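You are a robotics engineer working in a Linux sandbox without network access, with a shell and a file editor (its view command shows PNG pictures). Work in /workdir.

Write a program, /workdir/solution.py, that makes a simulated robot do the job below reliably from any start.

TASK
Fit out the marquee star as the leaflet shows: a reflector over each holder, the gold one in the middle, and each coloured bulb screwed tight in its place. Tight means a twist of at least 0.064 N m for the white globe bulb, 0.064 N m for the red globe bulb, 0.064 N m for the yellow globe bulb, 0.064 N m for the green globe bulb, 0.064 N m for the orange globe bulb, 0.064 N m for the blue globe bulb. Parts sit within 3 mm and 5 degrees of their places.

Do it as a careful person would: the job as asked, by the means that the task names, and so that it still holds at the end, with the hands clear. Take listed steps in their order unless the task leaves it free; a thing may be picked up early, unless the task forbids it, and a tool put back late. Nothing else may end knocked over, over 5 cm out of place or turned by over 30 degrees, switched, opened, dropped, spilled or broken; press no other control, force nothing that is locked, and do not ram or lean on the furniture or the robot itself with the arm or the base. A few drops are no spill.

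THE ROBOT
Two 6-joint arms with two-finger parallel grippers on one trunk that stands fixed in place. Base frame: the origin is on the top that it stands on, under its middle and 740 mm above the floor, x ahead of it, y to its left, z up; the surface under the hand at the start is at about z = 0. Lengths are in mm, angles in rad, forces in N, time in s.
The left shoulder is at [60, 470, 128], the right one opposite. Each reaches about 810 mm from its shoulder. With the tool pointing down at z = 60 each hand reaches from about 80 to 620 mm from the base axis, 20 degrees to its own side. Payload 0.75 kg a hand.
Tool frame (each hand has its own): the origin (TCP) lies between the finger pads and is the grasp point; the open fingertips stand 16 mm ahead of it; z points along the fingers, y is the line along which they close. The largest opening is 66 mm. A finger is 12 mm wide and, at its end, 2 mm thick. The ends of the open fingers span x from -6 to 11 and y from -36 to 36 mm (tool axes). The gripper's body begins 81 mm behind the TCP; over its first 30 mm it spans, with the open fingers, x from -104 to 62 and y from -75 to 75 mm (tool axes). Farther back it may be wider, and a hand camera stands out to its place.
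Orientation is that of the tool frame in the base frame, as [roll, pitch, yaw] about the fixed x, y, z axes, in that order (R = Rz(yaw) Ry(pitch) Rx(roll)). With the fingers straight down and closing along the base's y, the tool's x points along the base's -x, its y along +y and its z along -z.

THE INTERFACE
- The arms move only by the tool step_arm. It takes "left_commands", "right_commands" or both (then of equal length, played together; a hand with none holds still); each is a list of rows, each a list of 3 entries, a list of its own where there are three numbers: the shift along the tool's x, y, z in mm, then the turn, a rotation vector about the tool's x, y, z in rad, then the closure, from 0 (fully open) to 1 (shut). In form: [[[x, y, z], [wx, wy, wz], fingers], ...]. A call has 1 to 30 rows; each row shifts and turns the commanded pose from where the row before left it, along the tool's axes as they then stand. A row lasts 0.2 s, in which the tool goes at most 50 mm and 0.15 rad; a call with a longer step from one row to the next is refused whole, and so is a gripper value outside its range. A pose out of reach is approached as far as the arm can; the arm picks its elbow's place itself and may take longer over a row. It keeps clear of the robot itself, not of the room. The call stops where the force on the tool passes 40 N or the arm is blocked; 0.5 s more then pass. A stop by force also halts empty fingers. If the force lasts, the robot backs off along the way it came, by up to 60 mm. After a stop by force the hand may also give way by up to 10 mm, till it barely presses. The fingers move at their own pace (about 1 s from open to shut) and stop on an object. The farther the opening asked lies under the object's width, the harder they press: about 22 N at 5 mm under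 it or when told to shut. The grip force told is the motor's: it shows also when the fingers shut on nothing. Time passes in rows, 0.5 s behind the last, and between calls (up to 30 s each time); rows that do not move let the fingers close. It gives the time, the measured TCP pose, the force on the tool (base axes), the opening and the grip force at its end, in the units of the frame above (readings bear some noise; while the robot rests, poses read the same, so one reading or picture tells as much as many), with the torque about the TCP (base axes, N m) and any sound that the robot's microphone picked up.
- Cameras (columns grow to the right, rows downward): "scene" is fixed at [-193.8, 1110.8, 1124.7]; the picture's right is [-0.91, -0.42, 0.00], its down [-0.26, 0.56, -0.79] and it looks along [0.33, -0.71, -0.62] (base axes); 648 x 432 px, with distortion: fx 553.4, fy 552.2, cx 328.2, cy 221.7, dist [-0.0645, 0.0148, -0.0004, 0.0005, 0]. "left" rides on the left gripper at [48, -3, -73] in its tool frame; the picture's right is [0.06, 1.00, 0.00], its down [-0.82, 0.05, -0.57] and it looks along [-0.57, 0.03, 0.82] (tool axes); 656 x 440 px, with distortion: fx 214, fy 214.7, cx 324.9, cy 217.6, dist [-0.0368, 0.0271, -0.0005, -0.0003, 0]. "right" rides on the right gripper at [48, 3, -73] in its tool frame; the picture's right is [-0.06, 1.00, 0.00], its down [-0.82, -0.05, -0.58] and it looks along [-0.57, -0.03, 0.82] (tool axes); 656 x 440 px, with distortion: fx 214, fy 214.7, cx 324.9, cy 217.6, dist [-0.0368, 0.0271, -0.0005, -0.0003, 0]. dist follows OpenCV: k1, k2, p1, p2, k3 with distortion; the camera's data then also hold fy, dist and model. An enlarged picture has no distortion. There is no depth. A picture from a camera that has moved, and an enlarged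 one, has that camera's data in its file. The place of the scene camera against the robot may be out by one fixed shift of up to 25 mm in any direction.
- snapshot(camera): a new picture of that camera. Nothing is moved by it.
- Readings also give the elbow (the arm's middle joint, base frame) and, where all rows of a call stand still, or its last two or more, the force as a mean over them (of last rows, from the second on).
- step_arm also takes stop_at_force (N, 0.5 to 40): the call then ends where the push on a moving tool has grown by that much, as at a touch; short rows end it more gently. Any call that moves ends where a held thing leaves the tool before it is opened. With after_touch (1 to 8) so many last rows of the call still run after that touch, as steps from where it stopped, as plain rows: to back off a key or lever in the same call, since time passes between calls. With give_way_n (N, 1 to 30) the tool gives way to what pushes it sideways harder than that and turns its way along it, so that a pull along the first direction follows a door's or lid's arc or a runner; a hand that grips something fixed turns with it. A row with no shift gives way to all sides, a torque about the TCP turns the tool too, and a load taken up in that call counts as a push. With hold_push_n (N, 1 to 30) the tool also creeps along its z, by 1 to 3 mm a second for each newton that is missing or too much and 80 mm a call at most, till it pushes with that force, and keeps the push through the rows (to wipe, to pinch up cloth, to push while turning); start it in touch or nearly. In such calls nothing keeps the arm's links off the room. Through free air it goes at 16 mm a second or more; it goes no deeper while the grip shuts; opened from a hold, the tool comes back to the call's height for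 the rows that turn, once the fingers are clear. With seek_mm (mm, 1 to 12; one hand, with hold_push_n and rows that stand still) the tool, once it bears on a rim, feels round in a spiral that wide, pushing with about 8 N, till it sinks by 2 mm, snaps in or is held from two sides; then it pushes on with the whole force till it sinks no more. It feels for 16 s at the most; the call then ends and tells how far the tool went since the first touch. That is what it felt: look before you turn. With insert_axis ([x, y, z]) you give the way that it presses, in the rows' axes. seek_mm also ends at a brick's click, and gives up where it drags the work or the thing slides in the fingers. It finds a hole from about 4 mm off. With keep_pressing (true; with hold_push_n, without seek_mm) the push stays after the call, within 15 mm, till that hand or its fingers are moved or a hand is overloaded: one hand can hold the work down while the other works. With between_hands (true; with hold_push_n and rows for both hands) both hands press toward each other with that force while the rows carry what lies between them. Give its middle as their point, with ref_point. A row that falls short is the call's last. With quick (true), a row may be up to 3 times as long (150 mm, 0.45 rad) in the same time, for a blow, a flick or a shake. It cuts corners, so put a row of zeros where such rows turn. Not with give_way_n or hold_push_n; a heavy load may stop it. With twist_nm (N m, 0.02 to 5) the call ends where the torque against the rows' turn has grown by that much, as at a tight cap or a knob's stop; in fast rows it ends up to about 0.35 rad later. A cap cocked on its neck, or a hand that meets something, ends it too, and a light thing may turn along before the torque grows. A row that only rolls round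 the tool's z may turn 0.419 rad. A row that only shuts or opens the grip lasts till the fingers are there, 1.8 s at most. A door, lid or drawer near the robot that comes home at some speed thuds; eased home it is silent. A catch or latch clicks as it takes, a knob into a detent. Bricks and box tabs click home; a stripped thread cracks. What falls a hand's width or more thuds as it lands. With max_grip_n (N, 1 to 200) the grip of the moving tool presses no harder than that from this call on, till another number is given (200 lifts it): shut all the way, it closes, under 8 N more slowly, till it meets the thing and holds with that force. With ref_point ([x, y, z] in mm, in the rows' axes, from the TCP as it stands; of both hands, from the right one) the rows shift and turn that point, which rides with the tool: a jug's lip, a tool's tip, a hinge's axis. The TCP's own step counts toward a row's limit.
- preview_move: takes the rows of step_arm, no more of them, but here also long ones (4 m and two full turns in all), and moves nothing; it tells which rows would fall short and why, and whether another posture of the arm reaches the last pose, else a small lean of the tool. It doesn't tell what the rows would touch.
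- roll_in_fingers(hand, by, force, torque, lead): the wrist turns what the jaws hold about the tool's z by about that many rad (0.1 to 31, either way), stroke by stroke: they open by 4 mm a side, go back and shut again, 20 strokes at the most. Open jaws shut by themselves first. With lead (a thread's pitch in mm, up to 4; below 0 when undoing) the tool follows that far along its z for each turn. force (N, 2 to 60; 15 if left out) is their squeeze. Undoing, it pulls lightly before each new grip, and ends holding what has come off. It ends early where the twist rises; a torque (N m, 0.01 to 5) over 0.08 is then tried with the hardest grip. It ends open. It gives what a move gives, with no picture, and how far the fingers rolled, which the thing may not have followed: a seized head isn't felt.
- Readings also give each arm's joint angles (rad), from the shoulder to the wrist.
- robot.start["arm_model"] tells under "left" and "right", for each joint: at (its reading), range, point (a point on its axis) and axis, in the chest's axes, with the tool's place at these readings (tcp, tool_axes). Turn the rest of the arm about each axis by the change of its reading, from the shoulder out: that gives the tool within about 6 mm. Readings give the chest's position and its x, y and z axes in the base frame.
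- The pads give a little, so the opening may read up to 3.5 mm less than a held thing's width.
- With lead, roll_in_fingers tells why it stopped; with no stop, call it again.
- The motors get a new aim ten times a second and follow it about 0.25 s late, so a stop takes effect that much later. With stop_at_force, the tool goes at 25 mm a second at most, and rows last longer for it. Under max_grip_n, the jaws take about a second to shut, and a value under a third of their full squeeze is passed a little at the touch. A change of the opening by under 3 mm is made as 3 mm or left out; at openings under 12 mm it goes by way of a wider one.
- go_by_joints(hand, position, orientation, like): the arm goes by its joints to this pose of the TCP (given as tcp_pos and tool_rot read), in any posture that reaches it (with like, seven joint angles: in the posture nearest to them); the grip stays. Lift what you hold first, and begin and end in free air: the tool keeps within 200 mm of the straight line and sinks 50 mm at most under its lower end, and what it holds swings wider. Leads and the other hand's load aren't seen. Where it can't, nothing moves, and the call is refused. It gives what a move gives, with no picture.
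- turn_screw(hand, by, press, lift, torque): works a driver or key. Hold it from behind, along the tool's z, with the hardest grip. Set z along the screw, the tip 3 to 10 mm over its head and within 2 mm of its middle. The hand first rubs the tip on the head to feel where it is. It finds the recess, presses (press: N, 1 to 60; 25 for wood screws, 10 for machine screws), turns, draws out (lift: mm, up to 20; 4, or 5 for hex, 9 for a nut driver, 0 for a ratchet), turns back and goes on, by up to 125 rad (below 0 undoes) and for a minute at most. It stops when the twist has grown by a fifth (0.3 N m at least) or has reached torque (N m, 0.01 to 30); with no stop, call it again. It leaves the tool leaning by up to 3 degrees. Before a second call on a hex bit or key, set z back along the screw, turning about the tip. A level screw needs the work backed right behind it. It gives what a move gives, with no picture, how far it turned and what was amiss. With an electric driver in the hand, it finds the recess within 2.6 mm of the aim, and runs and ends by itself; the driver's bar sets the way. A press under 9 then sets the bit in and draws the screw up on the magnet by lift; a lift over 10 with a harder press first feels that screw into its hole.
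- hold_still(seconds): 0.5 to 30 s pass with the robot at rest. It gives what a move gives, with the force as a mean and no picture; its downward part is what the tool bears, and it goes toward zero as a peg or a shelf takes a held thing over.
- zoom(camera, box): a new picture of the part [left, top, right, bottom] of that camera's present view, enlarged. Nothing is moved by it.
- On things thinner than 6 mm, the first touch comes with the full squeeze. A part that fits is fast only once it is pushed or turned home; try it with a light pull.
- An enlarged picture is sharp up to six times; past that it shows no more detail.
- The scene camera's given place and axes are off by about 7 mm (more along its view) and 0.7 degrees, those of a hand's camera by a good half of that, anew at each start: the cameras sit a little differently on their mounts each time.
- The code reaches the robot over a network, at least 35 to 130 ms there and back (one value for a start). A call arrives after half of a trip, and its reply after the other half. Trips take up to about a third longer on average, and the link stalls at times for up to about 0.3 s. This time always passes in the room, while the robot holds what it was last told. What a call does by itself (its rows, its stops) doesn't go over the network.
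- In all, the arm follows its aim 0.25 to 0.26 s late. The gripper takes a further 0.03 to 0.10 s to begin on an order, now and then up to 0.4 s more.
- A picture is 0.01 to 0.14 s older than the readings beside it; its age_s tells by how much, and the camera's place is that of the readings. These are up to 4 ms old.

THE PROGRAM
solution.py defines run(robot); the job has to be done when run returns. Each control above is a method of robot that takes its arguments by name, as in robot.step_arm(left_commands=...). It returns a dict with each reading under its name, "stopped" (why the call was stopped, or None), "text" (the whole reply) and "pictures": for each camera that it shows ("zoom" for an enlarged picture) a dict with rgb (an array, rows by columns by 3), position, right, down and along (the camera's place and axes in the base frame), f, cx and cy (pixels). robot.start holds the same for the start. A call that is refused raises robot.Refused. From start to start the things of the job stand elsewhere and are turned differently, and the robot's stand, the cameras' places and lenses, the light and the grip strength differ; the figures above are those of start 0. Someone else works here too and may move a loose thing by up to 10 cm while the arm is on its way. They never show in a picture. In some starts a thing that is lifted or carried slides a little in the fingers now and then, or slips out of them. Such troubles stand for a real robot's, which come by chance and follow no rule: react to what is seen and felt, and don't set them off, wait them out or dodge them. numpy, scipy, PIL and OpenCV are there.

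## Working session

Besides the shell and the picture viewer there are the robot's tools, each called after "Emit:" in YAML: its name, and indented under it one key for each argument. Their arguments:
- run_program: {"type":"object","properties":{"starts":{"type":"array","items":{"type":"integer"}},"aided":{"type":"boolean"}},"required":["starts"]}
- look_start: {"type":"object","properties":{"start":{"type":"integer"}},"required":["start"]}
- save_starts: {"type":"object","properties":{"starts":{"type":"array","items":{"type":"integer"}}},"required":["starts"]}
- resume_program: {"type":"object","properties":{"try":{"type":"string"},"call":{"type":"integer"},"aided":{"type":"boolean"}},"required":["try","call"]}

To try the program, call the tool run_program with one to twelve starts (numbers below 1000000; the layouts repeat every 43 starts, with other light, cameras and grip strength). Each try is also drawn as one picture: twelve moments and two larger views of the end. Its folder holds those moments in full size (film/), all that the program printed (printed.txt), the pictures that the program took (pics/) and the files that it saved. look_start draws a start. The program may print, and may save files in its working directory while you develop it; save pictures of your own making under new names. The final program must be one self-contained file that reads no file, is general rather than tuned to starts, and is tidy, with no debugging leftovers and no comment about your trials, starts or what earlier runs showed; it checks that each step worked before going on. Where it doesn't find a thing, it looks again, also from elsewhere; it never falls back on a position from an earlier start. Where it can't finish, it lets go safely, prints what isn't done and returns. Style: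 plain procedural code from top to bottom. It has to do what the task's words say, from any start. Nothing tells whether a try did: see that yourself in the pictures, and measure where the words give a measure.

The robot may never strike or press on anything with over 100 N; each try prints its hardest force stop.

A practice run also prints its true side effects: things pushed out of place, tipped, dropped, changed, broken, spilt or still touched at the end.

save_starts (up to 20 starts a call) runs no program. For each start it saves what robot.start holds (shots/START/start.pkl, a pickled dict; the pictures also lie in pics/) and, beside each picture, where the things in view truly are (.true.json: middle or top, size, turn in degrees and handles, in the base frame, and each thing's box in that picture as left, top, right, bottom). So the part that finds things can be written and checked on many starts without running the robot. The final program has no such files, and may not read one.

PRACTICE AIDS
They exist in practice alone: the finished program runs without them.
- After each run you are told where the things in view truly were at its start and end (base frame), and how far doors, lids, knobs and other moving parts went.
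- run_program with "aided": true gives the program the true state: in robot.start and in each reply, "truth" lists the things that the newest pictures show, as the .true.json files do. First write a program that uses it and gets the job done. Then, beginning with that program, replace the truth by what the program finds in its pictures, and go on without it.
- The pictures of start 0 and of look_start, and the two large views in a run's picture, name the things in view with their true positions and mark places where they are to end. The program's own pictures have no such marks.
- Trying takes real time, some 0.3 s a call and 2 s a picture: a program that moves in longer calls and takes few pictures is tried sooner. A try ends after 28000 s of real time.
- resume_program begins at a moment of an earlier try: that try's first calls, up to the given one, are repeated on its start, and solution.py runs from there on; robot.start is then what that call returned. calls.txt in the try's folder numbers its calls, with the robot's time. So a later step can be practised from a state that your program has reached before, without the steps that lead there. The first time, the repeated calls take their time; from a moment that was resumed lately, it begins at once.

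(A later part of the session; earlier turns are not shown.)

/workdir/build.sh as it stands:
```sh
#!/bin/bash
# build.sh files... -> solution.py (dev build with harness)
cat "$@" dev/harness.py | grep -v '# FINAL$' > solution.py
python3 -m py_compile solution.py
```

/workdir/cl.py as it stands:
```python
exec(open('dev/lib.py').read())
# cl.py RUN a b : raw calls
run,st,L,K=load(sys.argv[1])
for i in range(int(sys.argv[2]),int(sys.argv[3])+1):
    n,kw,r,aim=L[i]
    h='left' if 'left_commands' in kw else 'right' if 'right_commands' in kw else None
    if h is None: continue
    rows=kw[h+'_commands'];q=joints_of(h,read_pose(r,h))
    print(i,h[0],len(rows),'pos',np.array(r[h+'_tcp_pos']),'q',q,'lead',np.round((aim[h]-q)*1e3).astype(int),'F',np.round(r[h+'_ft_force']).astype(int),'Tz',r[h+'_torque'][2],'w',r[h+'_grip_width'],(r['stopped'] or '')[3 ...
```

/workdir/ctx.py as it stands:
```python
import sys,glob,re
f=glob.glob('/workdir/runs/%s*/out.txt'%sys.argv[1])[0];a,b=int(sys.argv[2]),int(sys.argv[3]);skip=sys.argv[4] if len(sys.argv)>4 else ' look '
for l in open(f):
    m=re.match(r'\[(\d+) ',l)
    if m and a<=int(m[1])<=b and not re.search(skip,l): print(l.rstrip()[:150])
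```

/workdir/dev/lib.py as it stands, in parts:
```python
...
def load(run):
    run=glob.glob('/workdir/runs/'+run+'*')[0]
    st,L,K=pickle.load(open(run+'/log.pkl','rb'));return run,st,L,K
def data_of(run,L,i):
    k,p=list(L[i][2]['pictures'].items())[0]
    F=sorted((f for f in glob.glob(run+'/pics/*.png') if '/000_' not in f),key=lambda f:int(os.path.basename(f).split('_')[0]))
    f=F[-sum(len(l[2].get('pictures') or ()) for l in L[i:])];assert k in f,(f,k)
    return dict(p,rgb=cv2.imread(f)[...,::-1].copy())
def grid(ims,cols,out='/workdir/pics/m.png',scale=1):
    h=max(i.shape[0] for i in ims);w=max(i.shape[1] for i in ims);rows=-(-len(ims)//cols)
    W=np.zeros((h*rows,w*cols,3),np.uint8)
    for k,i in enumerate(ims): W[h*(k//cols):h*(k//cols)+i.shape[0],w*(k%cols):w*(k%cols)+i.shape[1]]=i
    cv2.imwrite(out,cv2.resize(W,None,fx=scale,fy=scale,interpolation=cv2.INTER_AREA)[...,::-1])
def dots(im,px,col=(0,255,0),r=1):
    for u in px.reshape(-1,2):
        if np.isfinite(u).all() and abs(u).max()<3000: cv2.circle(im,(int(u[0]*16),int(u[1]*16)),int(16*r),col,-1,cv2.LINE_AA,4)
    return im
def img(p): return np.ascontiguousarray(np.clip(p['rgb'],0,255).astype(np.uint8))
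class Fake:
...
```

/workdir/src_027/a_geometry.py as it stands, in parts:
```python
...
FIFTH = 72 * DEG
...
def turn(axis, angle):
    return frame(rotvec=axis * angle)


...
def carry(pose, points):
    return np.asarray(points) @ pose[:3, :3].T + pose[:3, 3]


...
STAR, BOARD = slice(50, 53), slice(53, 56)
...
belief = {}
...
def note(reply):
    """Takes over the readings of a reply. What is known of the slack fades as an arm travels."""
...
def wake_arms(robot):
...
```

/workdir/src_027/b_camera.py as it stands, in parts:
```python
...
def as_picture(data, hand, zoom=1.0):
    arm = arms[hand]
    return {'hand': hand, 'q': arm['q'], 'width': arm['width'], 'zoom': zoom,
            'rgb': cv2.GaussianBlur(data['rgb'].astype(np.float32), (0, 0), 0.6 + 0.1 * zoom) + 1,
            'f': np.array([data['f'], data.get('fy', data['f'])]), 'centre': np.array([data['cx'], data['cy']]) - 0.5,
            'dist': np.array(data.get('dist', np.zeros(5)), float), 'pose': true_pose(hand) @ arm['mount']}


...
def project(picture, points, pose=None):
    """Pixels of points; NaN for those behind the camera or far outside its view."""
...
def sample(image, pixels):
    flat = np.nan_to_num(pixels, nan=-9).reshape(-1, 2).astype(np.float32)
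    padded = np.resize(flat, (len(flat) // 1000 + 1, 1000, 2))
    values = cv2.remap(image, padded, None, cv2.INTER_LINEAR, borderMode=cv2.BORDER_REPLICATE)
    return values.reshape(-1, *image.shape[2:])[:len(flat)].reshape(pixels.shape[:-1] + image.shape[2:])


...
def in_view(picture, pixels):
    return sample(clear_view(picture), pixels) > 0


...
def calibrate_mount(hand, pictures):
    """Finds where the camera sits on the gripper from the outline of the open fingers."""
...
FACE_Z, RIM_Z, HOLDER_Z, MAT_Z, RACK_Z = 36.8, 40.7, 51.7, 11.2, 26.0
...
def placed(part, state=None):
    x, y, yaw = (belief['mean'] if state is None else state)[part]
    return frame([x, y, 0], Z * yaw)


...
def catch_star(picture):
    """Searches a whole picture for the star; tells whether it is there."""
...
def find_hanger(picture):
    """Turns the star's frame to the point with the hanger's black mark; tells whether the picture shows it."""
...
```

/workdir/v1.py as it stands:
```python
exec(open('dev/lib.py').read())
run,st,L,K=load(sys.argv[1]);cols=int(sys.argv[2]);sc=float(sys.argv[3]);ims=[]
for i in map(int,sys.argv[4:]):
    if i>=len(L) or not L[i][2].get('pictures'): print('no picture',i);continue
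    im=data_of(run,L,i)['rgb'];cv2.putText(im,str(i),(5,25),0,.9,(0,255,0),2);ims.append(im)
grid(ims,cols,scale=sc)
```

View /workdir/runs/028_start13/film.png

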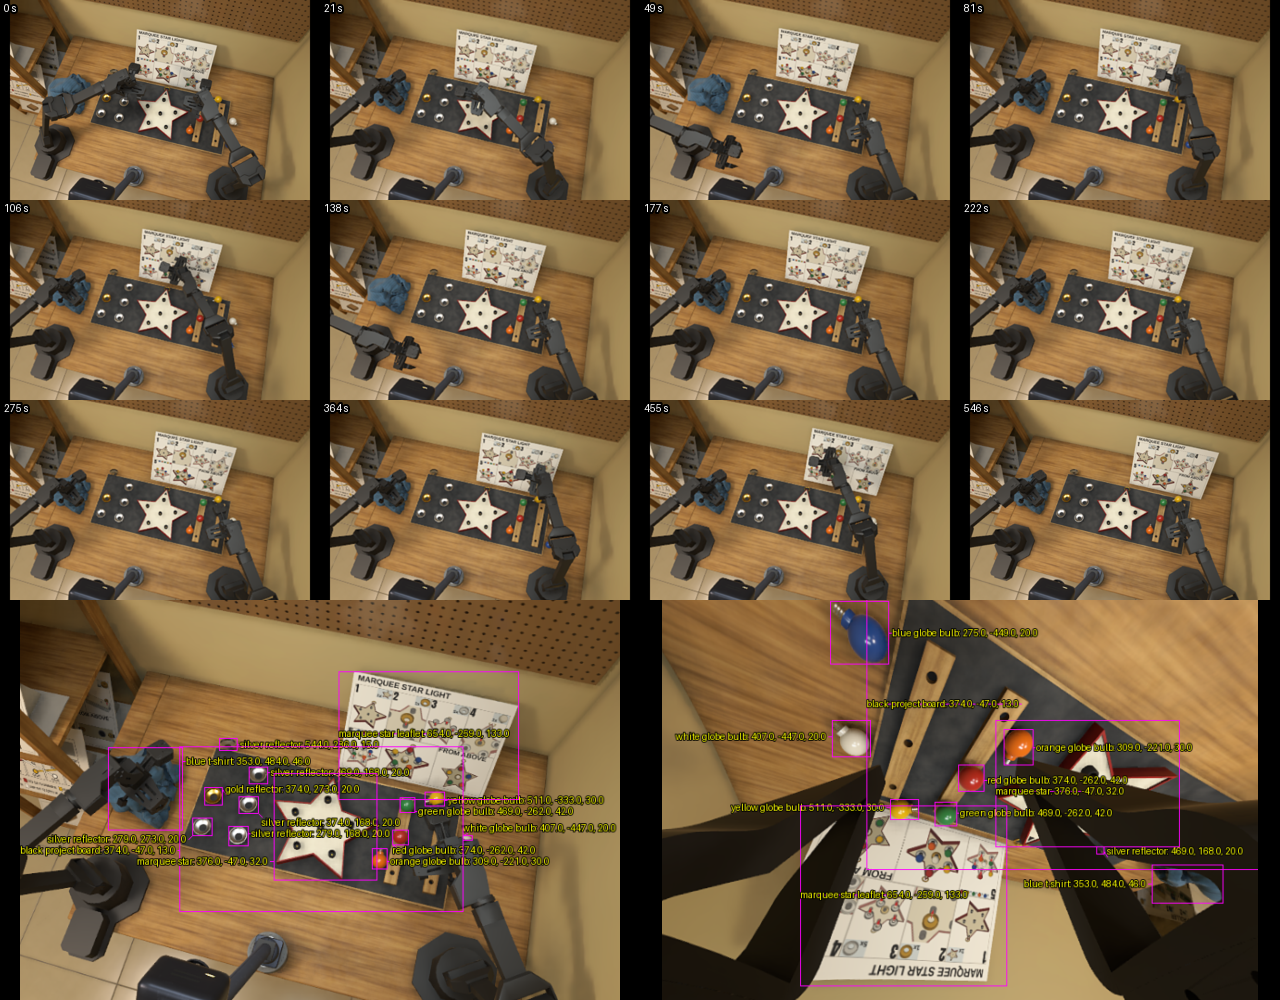

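```bash
cd /workdir && cat > t65.py <<'E'
exec(open('dev/lib.py').read())
run,st,L,K=load(sys.argv[1]);wake_arms(Fake(st));P=[]
for i,(n,kw,r,a) in enumerate(L[:25]):
    if n!='snapshot':
        if 'left_tcp_pos' in r: note(r)
        continue
    if kw['camera']!='left': break
    P.append(as_picture(data_of(run,L,i),'left'))
    if len(P)>=3:
        print(i,'mount',calibrate_mount('left',P) if len(P)==3 else '','catch',catch_star(P[-1]),belief['mean'][STAR])
        p=P[-1];spots = np.array([[r, side, FACE_Z] for r in (120, 124, 128, 132) for side in (-1.5, 1.5)])
        pixels = project(p, np.array([carry(placed(STAR) @ turn(Z, k * FIFTH), spots) for k in range(5)]))
        print(np.log(sample(p['rgb'], pixels)[..., 1]).mean(1),in_view(p,pixels).all(1))
        im=cv2.resize(img(p),None,fx=2,fy=2);dots(im,pixels*2+.5,r=1.5);grid([im],1)
        if find_hanger(p): print('hanger',belief['mean'][STAR]);break
E
python3 t65.py 028_start13
```

```text
9 mount True catch True [347.95 -48.18   0.02]
[4.1  5.05 5.38 5.36 5.37] [False  True  True  True  True]
hanger [347.95 -48.18   1.28]
```

View /workdir/pics/m.png

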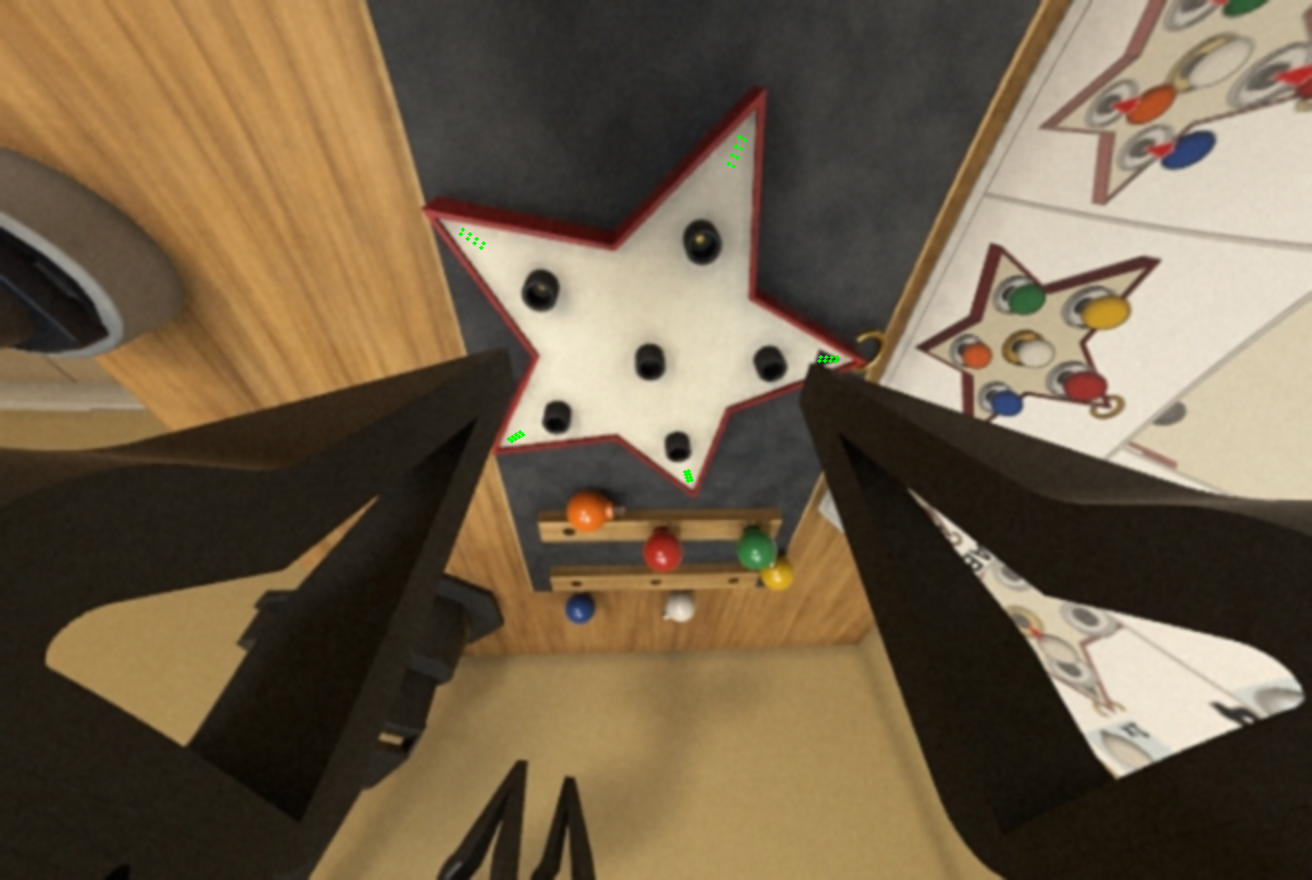

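```bash
cd /workdir && python3 ctx.py 028_start11 30 62 | cut -c1-110; python3 ctx.py 028_start11 188 220 | cut -c1-110; echo; python3 ctx.py 028_start2 150 160 xxx; python3 ctx.py 028_start7 218 226 xxx; python3 v1.py 028_start11 2 1 37 38 193 194
```

```text
[36 46] spotted white [ 375.83 -442.81   31.  ] 0.87
[36 46] spotted red [ 369.3  -258.75   43.  ] 0.72
[36 46] spotted yellow [ 580.43 -368.45   20.  ] 0.84
[36 46] spotted green [ 517.3  -259.94   31.  ] 0.81
[36 46] spotted orange [ 273.31 -257.98   43.  ] 0.76
[36 46] spotted blue [ 272.44 -365.98   55.  ] 0.68
[36 46] spotted reflector [469.46 266.47  29.36] tilt 3 share 0.60
[36 46] spotted reflector [278.1  161.62  27.  ] tilt 2 share 0.58
[36 46] spotted reflector [468.02 161.21  28.59] tilt 2 share 0.57
[36 46] spotted reflector [392.74 143.12  29.45] tilt 2 share 0.56
[36 46] spotted reflector [373.01 266.96  28.53] tilt 1 share 0.53
[36 46] spotted reflector [278.24 267.22  26.98] tilt 2 share 0.49
[36 46] planned left [-19.6    0.   -53.84] lean 21 66.0
[39 67] refit 38 [  1 130] 7
[39 67] refit 38 [ 19 108] 7
[39 67] TROUBLE fit_reflector the part is no longer where it was
[40 70] CHECKPOINT 40 after call 40
[40 70] === fit_reflector 0
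[58 92] spotted white [ 375.62 -443.07   31.  ] 0.83
[58 92] spotted red [ 369.22 -267.     55.  ] 0.78
[58 92] spotted yellow [ 580.3  -368.93   20.  ] 0.85
[58 92] spotted green [ 517.29 -260.35   31.  ] 0.83
[58 92] spotted orange [ 273.19 -270.13   55.  ] 0.76
[58 92] spotted blue [ 272.28 -370.12   55.  ] 0.70
[58 92] spotted reflector [344.91 193.86  29.71] tilt 2 share 0.61
[58 92] spotted reflector [393.63 149.08  22.08] tilt 38 share 0.58
[58 92] spotted reflector [469.92 267.48  29.68] tilt 3 share 0.58
[58 92] spotted reflector [278.46 163.35  28.14] tilt 2 share 0.57
[58 92] spotted reflector [468.68 162.37  28.87] tilt 2 share 0.55
[58 92] spotted reflector [ 420.73 -263.16   36.48] tilt 33 share 0.51
[58 92] planned left [-19.6   -0.   -53.84] lean 19 66.0
[61 111] refit 60 [130 136] 2
[61 111] hover shift [ 0.12 -0.61 -0.6 ] turn 2.0
[191 242] refit 190 [122 136] 2
[191 242] seated 2 [0.16 0.3  0.91] 0.2
[191 242] CHECKPOINT 191 after call 191
[191 242] === fit_reflector 3
[191 242] planned right [-19.6   -0.   -53.84] lean 27 66.0
[195 251] refit 194 [ 13 118] 7
[195 251] refit 194 [ 16 134] 7
[195 251] TROUBLE fit_reflector the part is no longer where it was
[196 254] CHECKPOINT 196 after call 196
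[196 254] === fit_reflector 3
[215 280] spotted white [ 375.54 -442.26   31.  ] 0.82
[215 280] spotted red [ 369.09 -266.19   55.  ] 0.78
[215 280] spotted yellow [ 580.24 -364.06   20.  ] 0.86
[215 280] spotted green [ 517.16 -259.5    31.  ] 0.84
[215 280] spotted orange [ 273.06 -269.35   55.  ] 0.78
[215 280] spotted blue [ 272.18 -369.34   55.  ] 0.68
[215 280] spotted reflector [ 421.41 -262.01   36.4 ] tilt 34 share 0.54
[215 280] planned right [ -9.95  -0.   -56.43] lean 29 66.0
[218 301] refit 217 [ 10 134] 7
[218 301] refit 217 [ 12 138] 7
[218 301] TROUBLE fit_reflector the part is no longer where it was
[219 304] CHECKPOINT 219 after call 219
[219 304] === fit_reflector 3

[150 178] look left 149 [ 3 12  8 13 27 29  0 24  0 33  1 23]
[151 178] refit 150 [ 98 122] 7
[151 178] grip [3.45 0.02 4.18] [-17.14   0.55 -54.67] tilt 0.6
[151 178] put on tcp [287.77 -96.78  36.61] miss [ 0.56  0.38 -1.41] F [ 0.4 -0.1  4.6] T [ 0.15  0.08 -0.05] w 49.7 8.2
[151 178] offset [ -0.5   -0.54 -14.94] tilt 0.6
[154 182] look left 153 [ 36  56  21  37  84 100   0  35   0  48   3  34]
[155 182] refit 154 [113 136] 2
[155 182] seated 4 [ 0.18 -0.88  1.2 ] 0.3
[155 182] CHECKPOINT 155 after call 155
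[155 182] === fit_reflector 2
[155 182] planned left [ -0.    0.  -57.3] lean 1 66.0
[158 189] look left 157 [ 46  67  13  41  67 138   0  72   0  44   0  19]
[159 189] refit 158 [  0 132] 7
[159 189] refit 158 [  8 112] 7
[159 189] TROUBLE fit_reflector the part is no longer where it was
[160 192] CHECKPOINT 160 after call 160
[160 192] === fit_reflector 2
[160 192] planned left [ -0.    0.  -57.3] lean 2 66.0
[218 241] refit 217 [ 98 120] 2
[218 241] grip [3.21 0.1  7.29] [ -2.71  -0.2  -57.23] tilt 0.8
[218 241] put on tcp [379.51  34.61  36.43] miss [-0.39 -0.09 -1.23] F [-1.9  1.2  4.7] T [ 0.09  0.07 -0.01] w 48.0 7.8
[218 241] offset [  0.36   0.17 -15.32] tilt 0.8
[221 244] look left 220 [48 60 35 40 59 96 14 17  0  0  0  0]
[222 244] refit 221 [119 134] 2
[222 244] seated 2 [0.12 0.16 0.99] 0.3
[222 244] CHECKPOINT 222 after call 222
[222 244] === fit_reflector 3
[222 244] planned right [-19.6    0.   -53.84] lean 26 66.0
[225 254] look right 224 [ 39  52  17  38  80 125  22  36  28  42  17  17]
[226 254] refit 225 [ 10 122] 7
[226 254] refit 225 [ 13 138] 7
[226 254] TROUBLE fit_reflector the part is no longer where it was
```

View /workdir/pics/m.png

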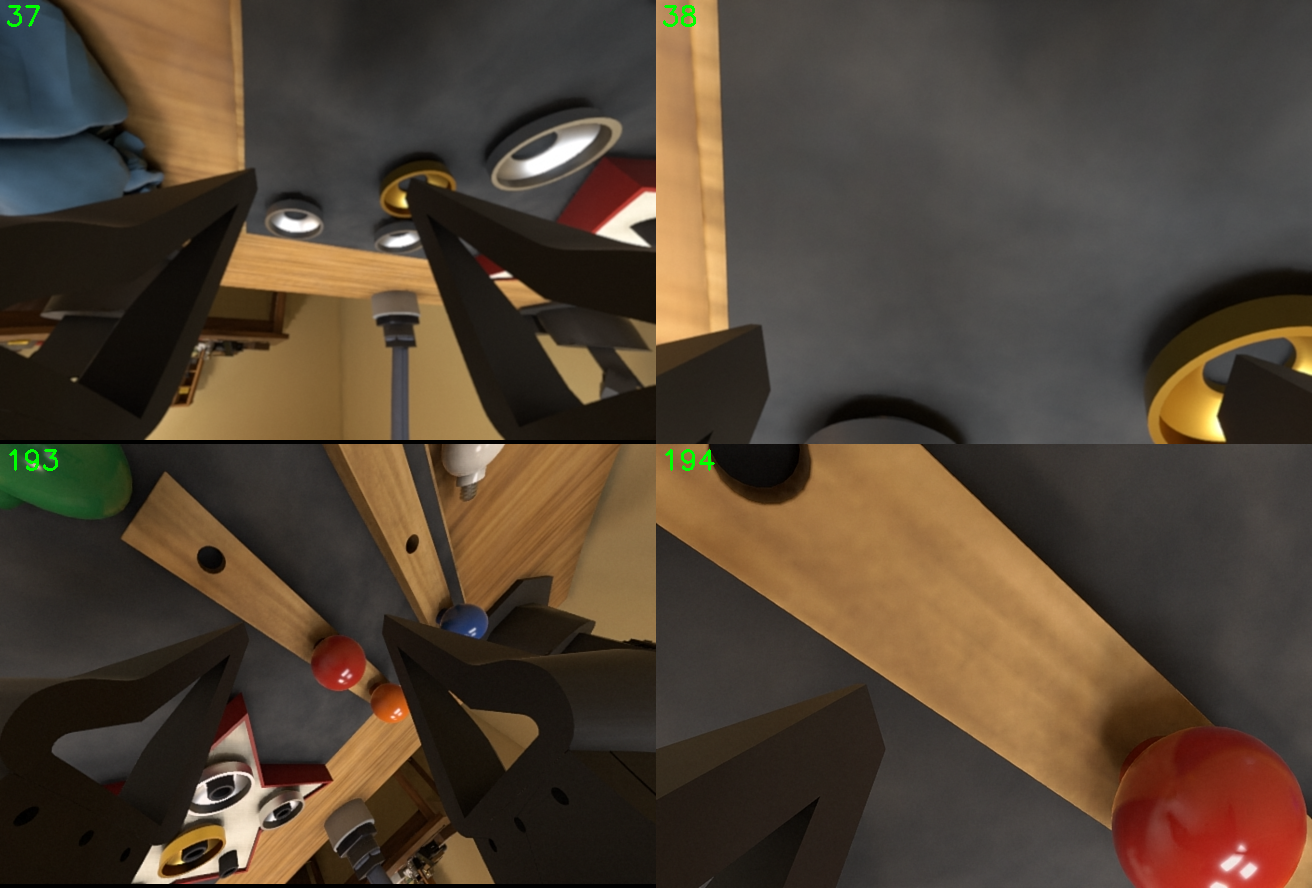

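```bash
cd /workdir && S='look |refit|CHECK|seated|line up|settled|stroke'; python3 ctx.py 028_start44 595 616 "$S"|cut -c1-140; python3 cl.py 028_start44 608 616|cut -c1-150; echo; python3 ctx.py 028_start10 572 594 "$S"|cut -c1-140;python3 cl.py 028_start10 586 594|cut -c1-150; echo; python3 ctx.py 028_start15 790 1040 "$S"|cut -c1-120
```

```text
[597 640] globe on [-0.13 -0.19 25.36]
[598 642] === fit_bulb 3
[606 654] globe on [ 147.75 -218.88  -19.39]
[609 658] lies [ 429.25 -215.62   31.28] tilt 90 way 180 score 68
[609 658] planned right [-42.58  38.34   0.  ] lean 4 58.0
[613 663] hover shift [0.24 0.48 0.15] turn 0.9
[615 666] at part tcp [ 429.18 -214.84   33.84] miss [ 0.3  -0.29 -2.41] F [-3.5  0.9 11.5] T [-0.25  0.12 -0.03] w 57.0 0.1
[616 668] TROUBLE fit_bulb the fingers did not close on the part
609 r 1 pos [ 436.  -233.1   84.1] q [ 0.43  0.46  1.57  0.36  0.96 -1.31] lead [  1 -39   2  -1  -4   9] F [7 3 0] Tz 0.05 w 57.7 
610 r 9 pos [ 435.8 -209.1   76.2] q [ 0.59  0.56  1.39  0.05  1.12 -1.84] lead [-155 -148  182  310 -157  535] F [-6 -4 -2] Tz -0.06 w 57.7 
613 r 4 pos [ 434.4 -211.7   37.8] q [ 0.58  0.61  1.46  0.06  1.   -1.86] lead [  7 -47 -80 -11 119  23] F [-1  3  9] Tz -0.05 w 57.4 
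614 r 1 pos [ 434.6 -210.9   36. ] q [ 0.58  0.61  1.46  0.06  0.99 -1.86] lead [-2  6  1 -7  0  8] F [-4  1 12] Tz -0.03 w 57.0 
615 r 1 pos [ 433.  -213.9   27.3] q [ 0.58  0.63  1.46  0.05  1.   -1.86] lead [ 0 -3  0 -2 -5  8] F [2 1 8] Tz -0.04 w 34.1 
616 r 1 pos [ 433.  -214.    27.2] q [ 0.58  0.63  1.46  0.05  1.   -1.86] lead [ 0 -3  0 -2 -4  9] F [1 2 9] Tz -0.02 w 34.1 

[574 658] globe on [ 0.16 -0.16 25.42]
[575 660] === fit_bulb 2
[583 673] globe on [ 117.34 -431.87  -20.45]
[586 677] lies [ 492.54 -397.7    30.61] tilt 89 way -160 score 57
[586 677] planned right [-35.41  16.51 -41.9 ] lean 50 58.0
[590 686] hover shift [ 0.32 -0.49  0.94] turn 1.4
[593 689] at part tcp [ 492.76 -397.76   30.41] miss [ 0.1  -0.43  1.13] F [-0.2 -1.4  1.4] T [0.07 0.   0.09] w 58.0 0.1
[594 695] TROUBLE fit_bulb the fingers did not close on the part
586 r 1 pos [ 482.2 -388.5   80.7] q [ 0.34  0.54  1.45 -0.36  1.21  1.71] lead [ 3 -3 -1 -5 -6  8] F [0 0 3] Tz -0.01 w 58.0 
587 r 29 pos [ 492.6 -406.    78.4] q [-0.12  0.34  2.02  1.48  0.61  2.09] lead [  462   191  -570 -1841   598  -366] F [ 1 -1  3] Tz 0.13 w 58.0 
590 r 4 pos [ 492.4 -404.9   35.4] q [-0.11  0.46  2.04  1.69  0.6   1.84] lead [  -3 -112  -30 -200    0  246] F [1 0 2] Tz -0.12 w 58.0 
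591 r 1 pos [ 493.  -404.7   34.6] q [-0.11  0.47  2.05  1.7   0.61  1.83] lead [  2   1  -6 -10   2   2] F [0 1 2] Tz -0.1 w 58.0 
592 r 1 pos [ 494.3 -405.6   35.2] q [-0.11  0.47  2.05  1.72  0.61  1.83] lead [ 4 -1 -6 -3  1  1] F [ 0 -1  1] Tz 0.09 w 58.0 
593 r 1 pos [ 495.2 -410.4   34.1] q [-0.12  0.47  2.05  1.72  0.6   1.83] lead [11 -2 -6  0  5  3] F [-1 -4  4] Tz -0.02 w 41.6 
594 r 1 pos [ 495.2 -410.4   34.1] q [-0.12  0.47  2.05  1.72  0.6   1.83] lead [11 -2 -6  0  5  3] F [-2 -4  4] Tz -0.01 w 41.6 

[790 954] lies [ 282.9  -465.61   19.01] tilt 89 way -149 score 50
[790 954] planned right [-53.12 -21.46   0.  ] lean 3 58.0
[794 960] hover shift [-0.1   1.06  1.  ] turn 1.2
[795 962] at part tcp [ 281.93 -464.04   19.03] miss [ 0.86 -0.52  0.98] F [0.7 0.1 2.3] T [ 0.01  0.11 -0.03] w 58.0 0.
[799 966] grip [ 1.11 -0.1   1.99] [-53.36 -20.85   1.05] tilt 90.2
[799 966] turning cost 1.58 1
[804 980] put down tcp [ 263.32 -484.23   17.58] miss [ 2.37 -1.5   2.22] F [ 0.  -0.6  4.7] T [0.07 0.   0.02] w 38.1 4
[809 987] globe on [-116.38 -362.28  -31.04]
[812 990] lies [ 261.96 -485.43   20.47] tilt 63 way 61 score 60
[812 990] planned right [-32.04  -0.   -47.5 ] lean 29 58.0
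[816 997] hover shift [ 0.92 -0.81 -1.34] turn 1.4
[817 999] at part tcp [ 261.65 -486.49   19.05] miss [1.23 0.25 0.09] F [0.3 1.4 2.3] T [-0.05  0.12 -0.03] w 57.7 0.1
[821 1002] grip [ 1.46 -0.1  -0.26] [-32.77  -0.34 -47.  ] tilt 64.5
[824 1007] grip [ 1.78 -0.13 -0.45] [-31.7   -0.54 -47.72] tilt 1.6
[827 1009] grip [ 1.7  -0.07 -0.36] [-32.08  -0.41 -47.47] tilt 0.4
[830 1010] grip [ 1.65 -0.08 -0.33] [-32.33  -0.4  -47.3 ] tilt 0.6
[833 1012] grip [ 1.83 -0.14  0.31] [-34.27  -1.34 -45.9 ] tilt 4.1
[833 1012] set in: globe [ 1.06  1.77 33.03] tip [-0.25 -0.45 -2.68]
[839 1023] TROUBLE fit_bulb the bulb does not stand in its holder
[839 1023] === fit_bulb 5
[842 1029] globe on [15.59 63.34  6.55]
[845 1032] lies [395.67 -61.43  57.45] tilt 121 way 52 score 20
[848 1037] lies [395.31 -60.79  57.27] tilt 9 way 97 score 20
[851 1043] lies [395.61 -60.25  57.81] tilt 20 way 103 score 21
[851 1043] planned right [-29.04  13.54 -47.5 ] lean 40 58.0
[856 1056] TROUBLE fit_bulb the part is no longer where it was
[857 1058] === fit_bulb 5
[876 1085] spotted blue [395.14 -57.59  55.  ] 0.45
[882 1093] globe on [16.27 63.13  4.32]
[885 1098] lies [395.27 -60.43  57.67] tilt 31 way -12 score 11
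[888 1104] lies [396.5  -60.92  56.7 ] tilt 26 way -3 score 8
[891 1107] lies [396.26 -60.17  57.33] tilt 81 way 153 score 10
[891 1107] planned right [-51.31 -20.73 -14.83] lean 6 58.0
[895 1119] hover shift [-0.55  0.4   1.92] turn 0.0
[898 1123] at part tcp [396.35 -58.95  57.98] miss [-0.65 -0.82  1.27] F [-4.6 -7.4 -0.1] T [0.1  0.03 0.02] w 57.7 0.0
[902 1126] grip [-0.32  0.51  4.72] [-51.44 -20.42 -14.82] tilt 81.2
[902 1126] turning cost 1.19 0
[907 1140] put down tcp [ 435.18 -206.12   29.99] miss [0.11 0.59 1.01] F [-0.6  0.3  7.1] T [-0.09  0.1  -0.03] w 38.1 
[912 1146] globe on [ 50.25 -83.89 -21.08]
[915 1149] lies [ 429.21 -206.85   31.25] tilt 57 way -132 score 2
[918 1154] lies [ 429.07 -208.32   30.94] tilt 145 way 90 score 4
[921 1160] lies [ 429.13 -207.61   30.34] tilt 48 way -86 score 2
[921 1160] planned right [-32.04  -0.   -47.5 ] lean 14 58.0
[926 1173] hover shift [0.28 0.08 0.08] turn 0.0
[927 1175] at part tcp [ 429.28 -208.55   29.31] miss [0.14 1.02 1.11] F [-0.1  0.4  2.1] T [-0.06  0.11 -0.01] w 58.0 0
[931 1179] grip [ 3.72  0.08 -0.06] [-32.16  -0.22 -47.42] tilt 48.0
[931 1179] turning cost 1.35 0
[935 1185] put down tcp [ 434.12 -205.02   32.04] miss [ 1.17 -0.5  -1.04] F [-1.  -1.1  8. ] T [0.03 0.12 0.1 ] w 37.8 
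[940 1193] globe on [ 52.19 -75.51 -21.35]
[943 1197] lies [ 431.9  -198.73   30.73] tilt 54 way -137 score 4
[946 1202] lies [ 431.77 -199.35   30.19] tilt 145 way 92 score 11
[949 1208] lies [ 431.23 -199.55   30.21] tilt 146 way 94 score 5
[949 1208] planned right [-37.56 -15.18  40.51] lean 12 58.0
[953 1214] hover shift [-0.06  0.58 -0.01] turn 34.0
[953 1214] planned right [40.51 -0.   40.51] lean 45 58.0
[956 1220] hover shift [ 1.67 -0.48  1.53] turn 0.6
[957 1222] at part tcp [ 433.32 -199.98   32.51] miss [-0.48  0.53 -0.77] F [0.5 0.5 2.3] T [-0.06  0.09  0.09] w 57.7 0
[961 1225] grip [1.26 0.12 4.48] [42.44 -0.12 38.49] tilt 177.5
[961 1225] turning cost 1.43 2
[966 1239] put down tcp [ 435.8  -312.43   30.56] miss [-0.36 -0.08  0.44] F [ 0.4 -0.3  2.7] T [-0.03  0.03 -0.01] w 38
[971 1247] globe on [  54.79 -188.18  -20.58]
[974 1249] lies [ 434.16 -312.42   31.73] tilt 89 way 107 score 60
[974 1249] planned right [-55.34   0.   -14.83] lean 14 58.0
[978 1256] hover shift [ 0.25 -0.17 -0.44] turn 4.8
[980 1260] at part tcp [ 434.61 -312.84   30.85] miss [-0.2   0.24  0.44] F [-0.2  0.9  1.7] T [-0.07  0.14 -0.02] w 58.
[984 1263] grip [ 1.78 -0.24  2.12] [-53.79  -1.93 -19.65] tilt 83.8
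[984 1263] turning cost 1.03 0
[988 1269] put down tcp [ 435.04 -312.29   31.22] miss [ 0.38 -0.22 -0.22] F [2.6 0.  6.9] T [-0.03  0.11 -0.03] w 37.5 
[990 1272] TROUBLE fit_bulb the bulb could not be taken by a grip that fits it
[991 1274] === fit_bulb 5
[997 1278] globe on [  53.31 -189.77  -19.92]
[1000 1281] lies [ 431.73 -314.41   31.88] tilt 64 way 78 score 67
[1000 1281] planned right [-32.04   0.   -47.5 ] lean 30 58.0
[1004 1288] hover shift [ 0.39 -0.32 -0.69] turn 0.6
[1005 1290] at part tcp [ 431.64 -315.41   31.64] miss [ 0.49  0.68 -0.45] F [ 0.2 -0.1  2.7] T [-0.1   0.08 -0.03] w 58
[1009 1294] grip [ 1.33 -0.31 -0.  ] [-29.95  -1.5  -48.82] tilt 60.8
[1012 1298] grip [ 1.34 -0.31  0.07] [-31.06  -0.66 -48.14] tilt 1.7
[1015 1301] grip [ 1.27 -0.36  0.13] [-31.26  -0.83 -48.01] tilt 0.2
[1019 1304] grip [ 1.27 -0.37  0.12] [-31.35  -0.85 -47.95] tilt 0.5
[1022 1306] grip [1.96 0.07 0.03] [-30.89   0.58 -48.25] tilt 1.2
[1022 1306] set in: globe [ 0.5  -1.07 32.46] tip [ 0.02 -0.49 -3.33]
[1028 1315] globe on [ 0.5  -0.04 33.21]
[1031 1317] globe on [-0.06 -0.44 32.72]
[1038 1330] globe on [ 0.33 -0.45 30.58]
```

```bash
cd /workdir && S='look |CHECK|seated|settled|stroke|at part|put down'; python3 ctx.py 028_start2 695 765 'look |refit|CHECK'|cut -c1-100; echo; python3 ctx.py 028_start7 690 850 "$S"|cut -c1-100
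```

```text
[697 797] globe on [-0.17 -0.4  25.27]
[698 799] === fit_bulb 2
[702 805] seated 2 [-0.53  0.87  1.91] 0.4
[706 811] globe on [ 141.14 -390.59  -20.16]
[709 814] lies [ 522.82 -359.42   29.94] tilt 90 way -121 score 69
[709 814] planned right [-35.41  16.51 -41.9 ] lean 47 58.0
[713 822] hover shift [ 0.4  -0.21  1.98] turn 1.2
[715 825] at part tcp [ 523.   -359.96   30.9 ] miss [0.22 0.33 1.02] F [1.7 0.  2.3] T [0.09 0.09 0
[719 828] grip [ 1.71 -0.36  2.05] [-36.18  19.01 -40.15] tilt 92.7
[723 839] grip [ 1.94 -0.3   1.72] [-35.84  19.1  -40.42] tilt 0.9
[723 839] line up [ -0.96  -1.52 -21.44] aside 0.52
[726 841] grip [ 1.98 -0.32  1.66] [-35.48  18.97 -40.79] tilt 0.5
[726 841] line up [ 0.46  0.2  -6.88] aside 1.37
[729 843] grip [ 1.96 -0.28  1.68] [-35.61  19.18 -40.58] tilt 0.3
[729 843] line up [-0.38  0.62 -5.05] aside 1.39
[734 846] grip [ 1.99 -0.33  1.66] [-34.99  18.87 -41.26] tilt 1.6
[734 846] line up [-0.55 -1.52 -4.55] aside 1.49
[740 850] grip [ 1.96 -0.29  1.68] [-35.69  19.16 -40.52] tilt 0.3
[740 850] line up [-0.76  0.4  -2.06] aside 1.04
[744 852] grip [ 1.98 -0.31  1.67] [-34.67  18.5  -41.7 ] tilt 2.1
[744 852] line up [ 0.77 -0.85 -1.99] aside 1.40
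[749 855] grip [ 1.98 -0.34  1.62] [-34.5   18.65 -41.77] tilt 1.7
[749 855] line up [-0.11  0.12 -0.72] aside 0.26
[752 856] grip [ 2.   -0.32  1.62] [-35.08  18.92 -41.16] tilt 0.7
[752 856] line up [-0.92  1.4  -9.36] aside 2.81
[756 858] grip [ 1.98 -0.3   1.66] [-35.52  19.04 -40.73] tilt 0.8
[756 858] line up [ -1.37  -0.4  -13.12] aside 0.91
[759 860] grip [ 2.01 -0.32  1.62] [-34.88  18.86 -41.36] tilt 0.8
[759 860] line up [ 0.22 -0.04 -7.59] aside 1.09
[763 862] grip [ 2.01 -0.33  1.64] [-35.52  19.04 -40.72] tilt 0.4
[763 862] TROUBLE fit_bulb the part could not be lined up with its holder
[765 864] turning cost 3.80 8

[710 823] twist 0.24 at -0.61 [0.03 0.03 0.08 0.08 0.07 0.07 0.08 0.12 0.09 0.09 0.13 0.24]
[713 824] globe on [-0.01 -0.21 25.44]
[714 826] === fit_bulb 2
[718 832] refit 717 [116 136] 2
[722 838] globe on [ 124.23 -360.08  -20.62]
[725 842] lies [ 504.74 -322.94   30.44] tilt 89 way -5 score 61
[725 842] planned right [-42.58 -38.34   0.  ] lean 11 58.0
[729 848] refit 728 score 24 turned 3.7
[729 848] hover shift [-0.17  0.38 -0.06] turn 3.7
[735 854] refit 734 score 27 turned 6.3
[735 854] grip [ 0.64 -0.29 -0.21] [-45.02 -35.41   1.41] tilt 89.0
[735 854] turning cost 3.36 6
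[744 878] globe on [ 112.36 -349.94  -20.43]
[747 880] lies [ 491.46 -312.74   31.28] tilt 90 way 92 score 61
[747 880] planned right [-51.31  20.73 -14.83] lean 16 58.0
[751 887] refit 750 score 29 turned 6.2
[751 887] hover shift [ 0.37  0.12 -0.26] turn 6.2
[756 892] refit 755 score 25 turned 4.3
[756 892] grip [ 1.48 -0.05 -0.97] [-51.76  20.95 -12.84] tilt 92.3
[756 892] turning cost 2.09 3
[765 905] globe on [ 106.49 -342.84  -20.65]
[768 908] lies [ 485.87 -306.     31.16] tilt 89 way 91 score 53
[768 908] planned right [-51.31  20.73 -14.83] lean 16 58.0
[772 914] refit 771 score 31 turned 4.1
[772 914] hover shift [-0.19  0.03 -0.31] turn 4.1
[777 920] refit 776 score 27 turned 2.6
[777 920] grip [ 0.85 -0.15 -0.81] [-52.07  19.54 -13.78] tilt 89.8
[777 920] turning cost 2.16 3
[786 933] globe on [ 112.2  -343.41  -21.02]
[789 936] lies [ 491.99 -306.17   31.18] tilt 88 way 92 score 55
[789 936] planned right [-51.31  20.73 -14.83] lean 14 58.0
[793 942] refit 792 score 31 turned 5.8
[793 942] hover shift [-0.53  0.16 -0.72] turn 5.8
[798 948] refit 797 score 27 turned 2.3
[798 948] grip [ 1.4  -0.22  1.2 ] [-52.68  19.07 -12.  ] tilt 91.2
[798 948] turning cost 1.36 0
[804 956] TROUBLE fit_bulb the bulb could not be taken by a grip that fits it
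[805 957] === fit_bulb 2
[809 962] refit 808 [121 136] 2
[813 969] globe on [ 105.1  -343.57  -19.67]
[816 971] lies [ 485.04 -306.79   32.15] tilt 63 way 100 score 66
[816 971] planned right [-32.04  -0.   -47.5 ] lean 29 58.0
[820 978] refit 819 score 29 turned 0.6
[820 978] hover shift [-0.3   0.88 -0.55] turn 0.6
[826 985] refit 825 score 29 turned 3.2
[826 985] grip [ 2.9  -0.04 -2.71] [-32.35  -3.7  -47.14] tilt 63.2
[829 990] refit 828 score 25 turned 0.2
[829 990] grip [ 2.92 -0.07 -2.74] [-32.16  -3.74 -47.27] tilt 0.7
[829 990] line up [  0.5   -2.83 -21.47] aside 2.42
[832 991] refit 831 score 22 turned 0.2
[832 991] grip [ 2.92 -0.08 -2.75] [-32.35  -3.79 -47.13] tilt 0.6
[832 991] line up [ 1.1   2.32 -5.28] aside 3.60
[837 994] refit 836 score 20 turned 0.4
[837 994] grip [ 2.96 -0.06 -2.76] [-32.04  -3.75 -47.35] tilt 0.6
[837 994] line up [-0.84 -0.16 -3.97] aside 0.59
[840 996] refit 839 score 23 turned 2.9
[840 996] grip [ 3.29 -0.23 -3.33] [-29.65  -3.27 -48.92] tilt 3.4
[840 996] set in: globe [ 0.15 -0.56 32.41] tip [-0.66  1.39 -3.33]
[847 1009] globe on [-0.27  0.23 32.93]
[850 1011] globe on [-0.05 -0.41 32.78]
```

```bash
cd /workdir; ls; wc -l src/*; cat mk.sh; cat ed.py
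```

```text
__pycache__
all.pkl
all2.pkl
build.sh
cl.py
ctx.py
dev
ed.py
fails.py
feat.pkl
globes_res.pkl
held.pkl
leaf.py
mk.sh
mont.py
o1.txt
o2.txt
p1.py
p2.py
p3.py
p4.py
p5.py
p6.py
p7.py
pics
res.sh
runs
shots
sm.py
solution.py
src
src_022
src_027
start0
t1.py
t10.py
t11.py
t12.py
t13.py
t14.py
t15.py
t16.py
t17.py
t18.py
t19.py
t2.py
t20.py
t21.py
t22.py
t23.py
t24.py
t25.py
t26.py
t27.py
t28.py
t29.py
t3.py
t30.py
t31.py
t32.py
t33.py
t34.py
t35.py
t36.py
t37.py
t38.py
t39.py
t4.py
t40.py
t41.py
t42.py
t43.py
t44.py
t45.py
t46.py
t47.py
t48.py
t49.py
t5.py
t50.py
t51.py
t52.py
t53.py
t54.py
t55.py
t56.py
t57.py
t58.py
t59.py
t6.py
t60.py
t61.py
t62.py
t63.py
t64.py
t65.py
t7.py
t8.py
t9.py
tr.py
tr2.py
v1.py
  354 src/a_geometry.py
  396 src/b_camera.py
  274 src/c_things.py
  179 src/d_paths.py
  172 src/e_search.py
  321 src/f_handling.py
  248 src/g_bulbs.py
   76 src/h_main.py
 2020 total
#!/bin/bash
./build.sh src/*.py dev/common.py "$@" && python3 -m pyflakes solution.py 2>/dev/null | grep -v "_LOG\|redefinition" | head
def sub(f,a,b):
    f='/workdir/src/'+f if '/' not in f else f
    s=open(f).read();assert s.count(a)==1,(f,a,s.count(a));open(f,'w').write(s.replace(a,b))
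def between(f,a,b,new):
    f='/workdir/src/'+f if '/' not in f else f
    s=open(f).read();assert s.count(a)==1,(f,a,s.count(a));i=s.index(a);j=s.index(b,i+1) if b else len(s);open(f,'w').write(s[:i]+new+s[j:])
```

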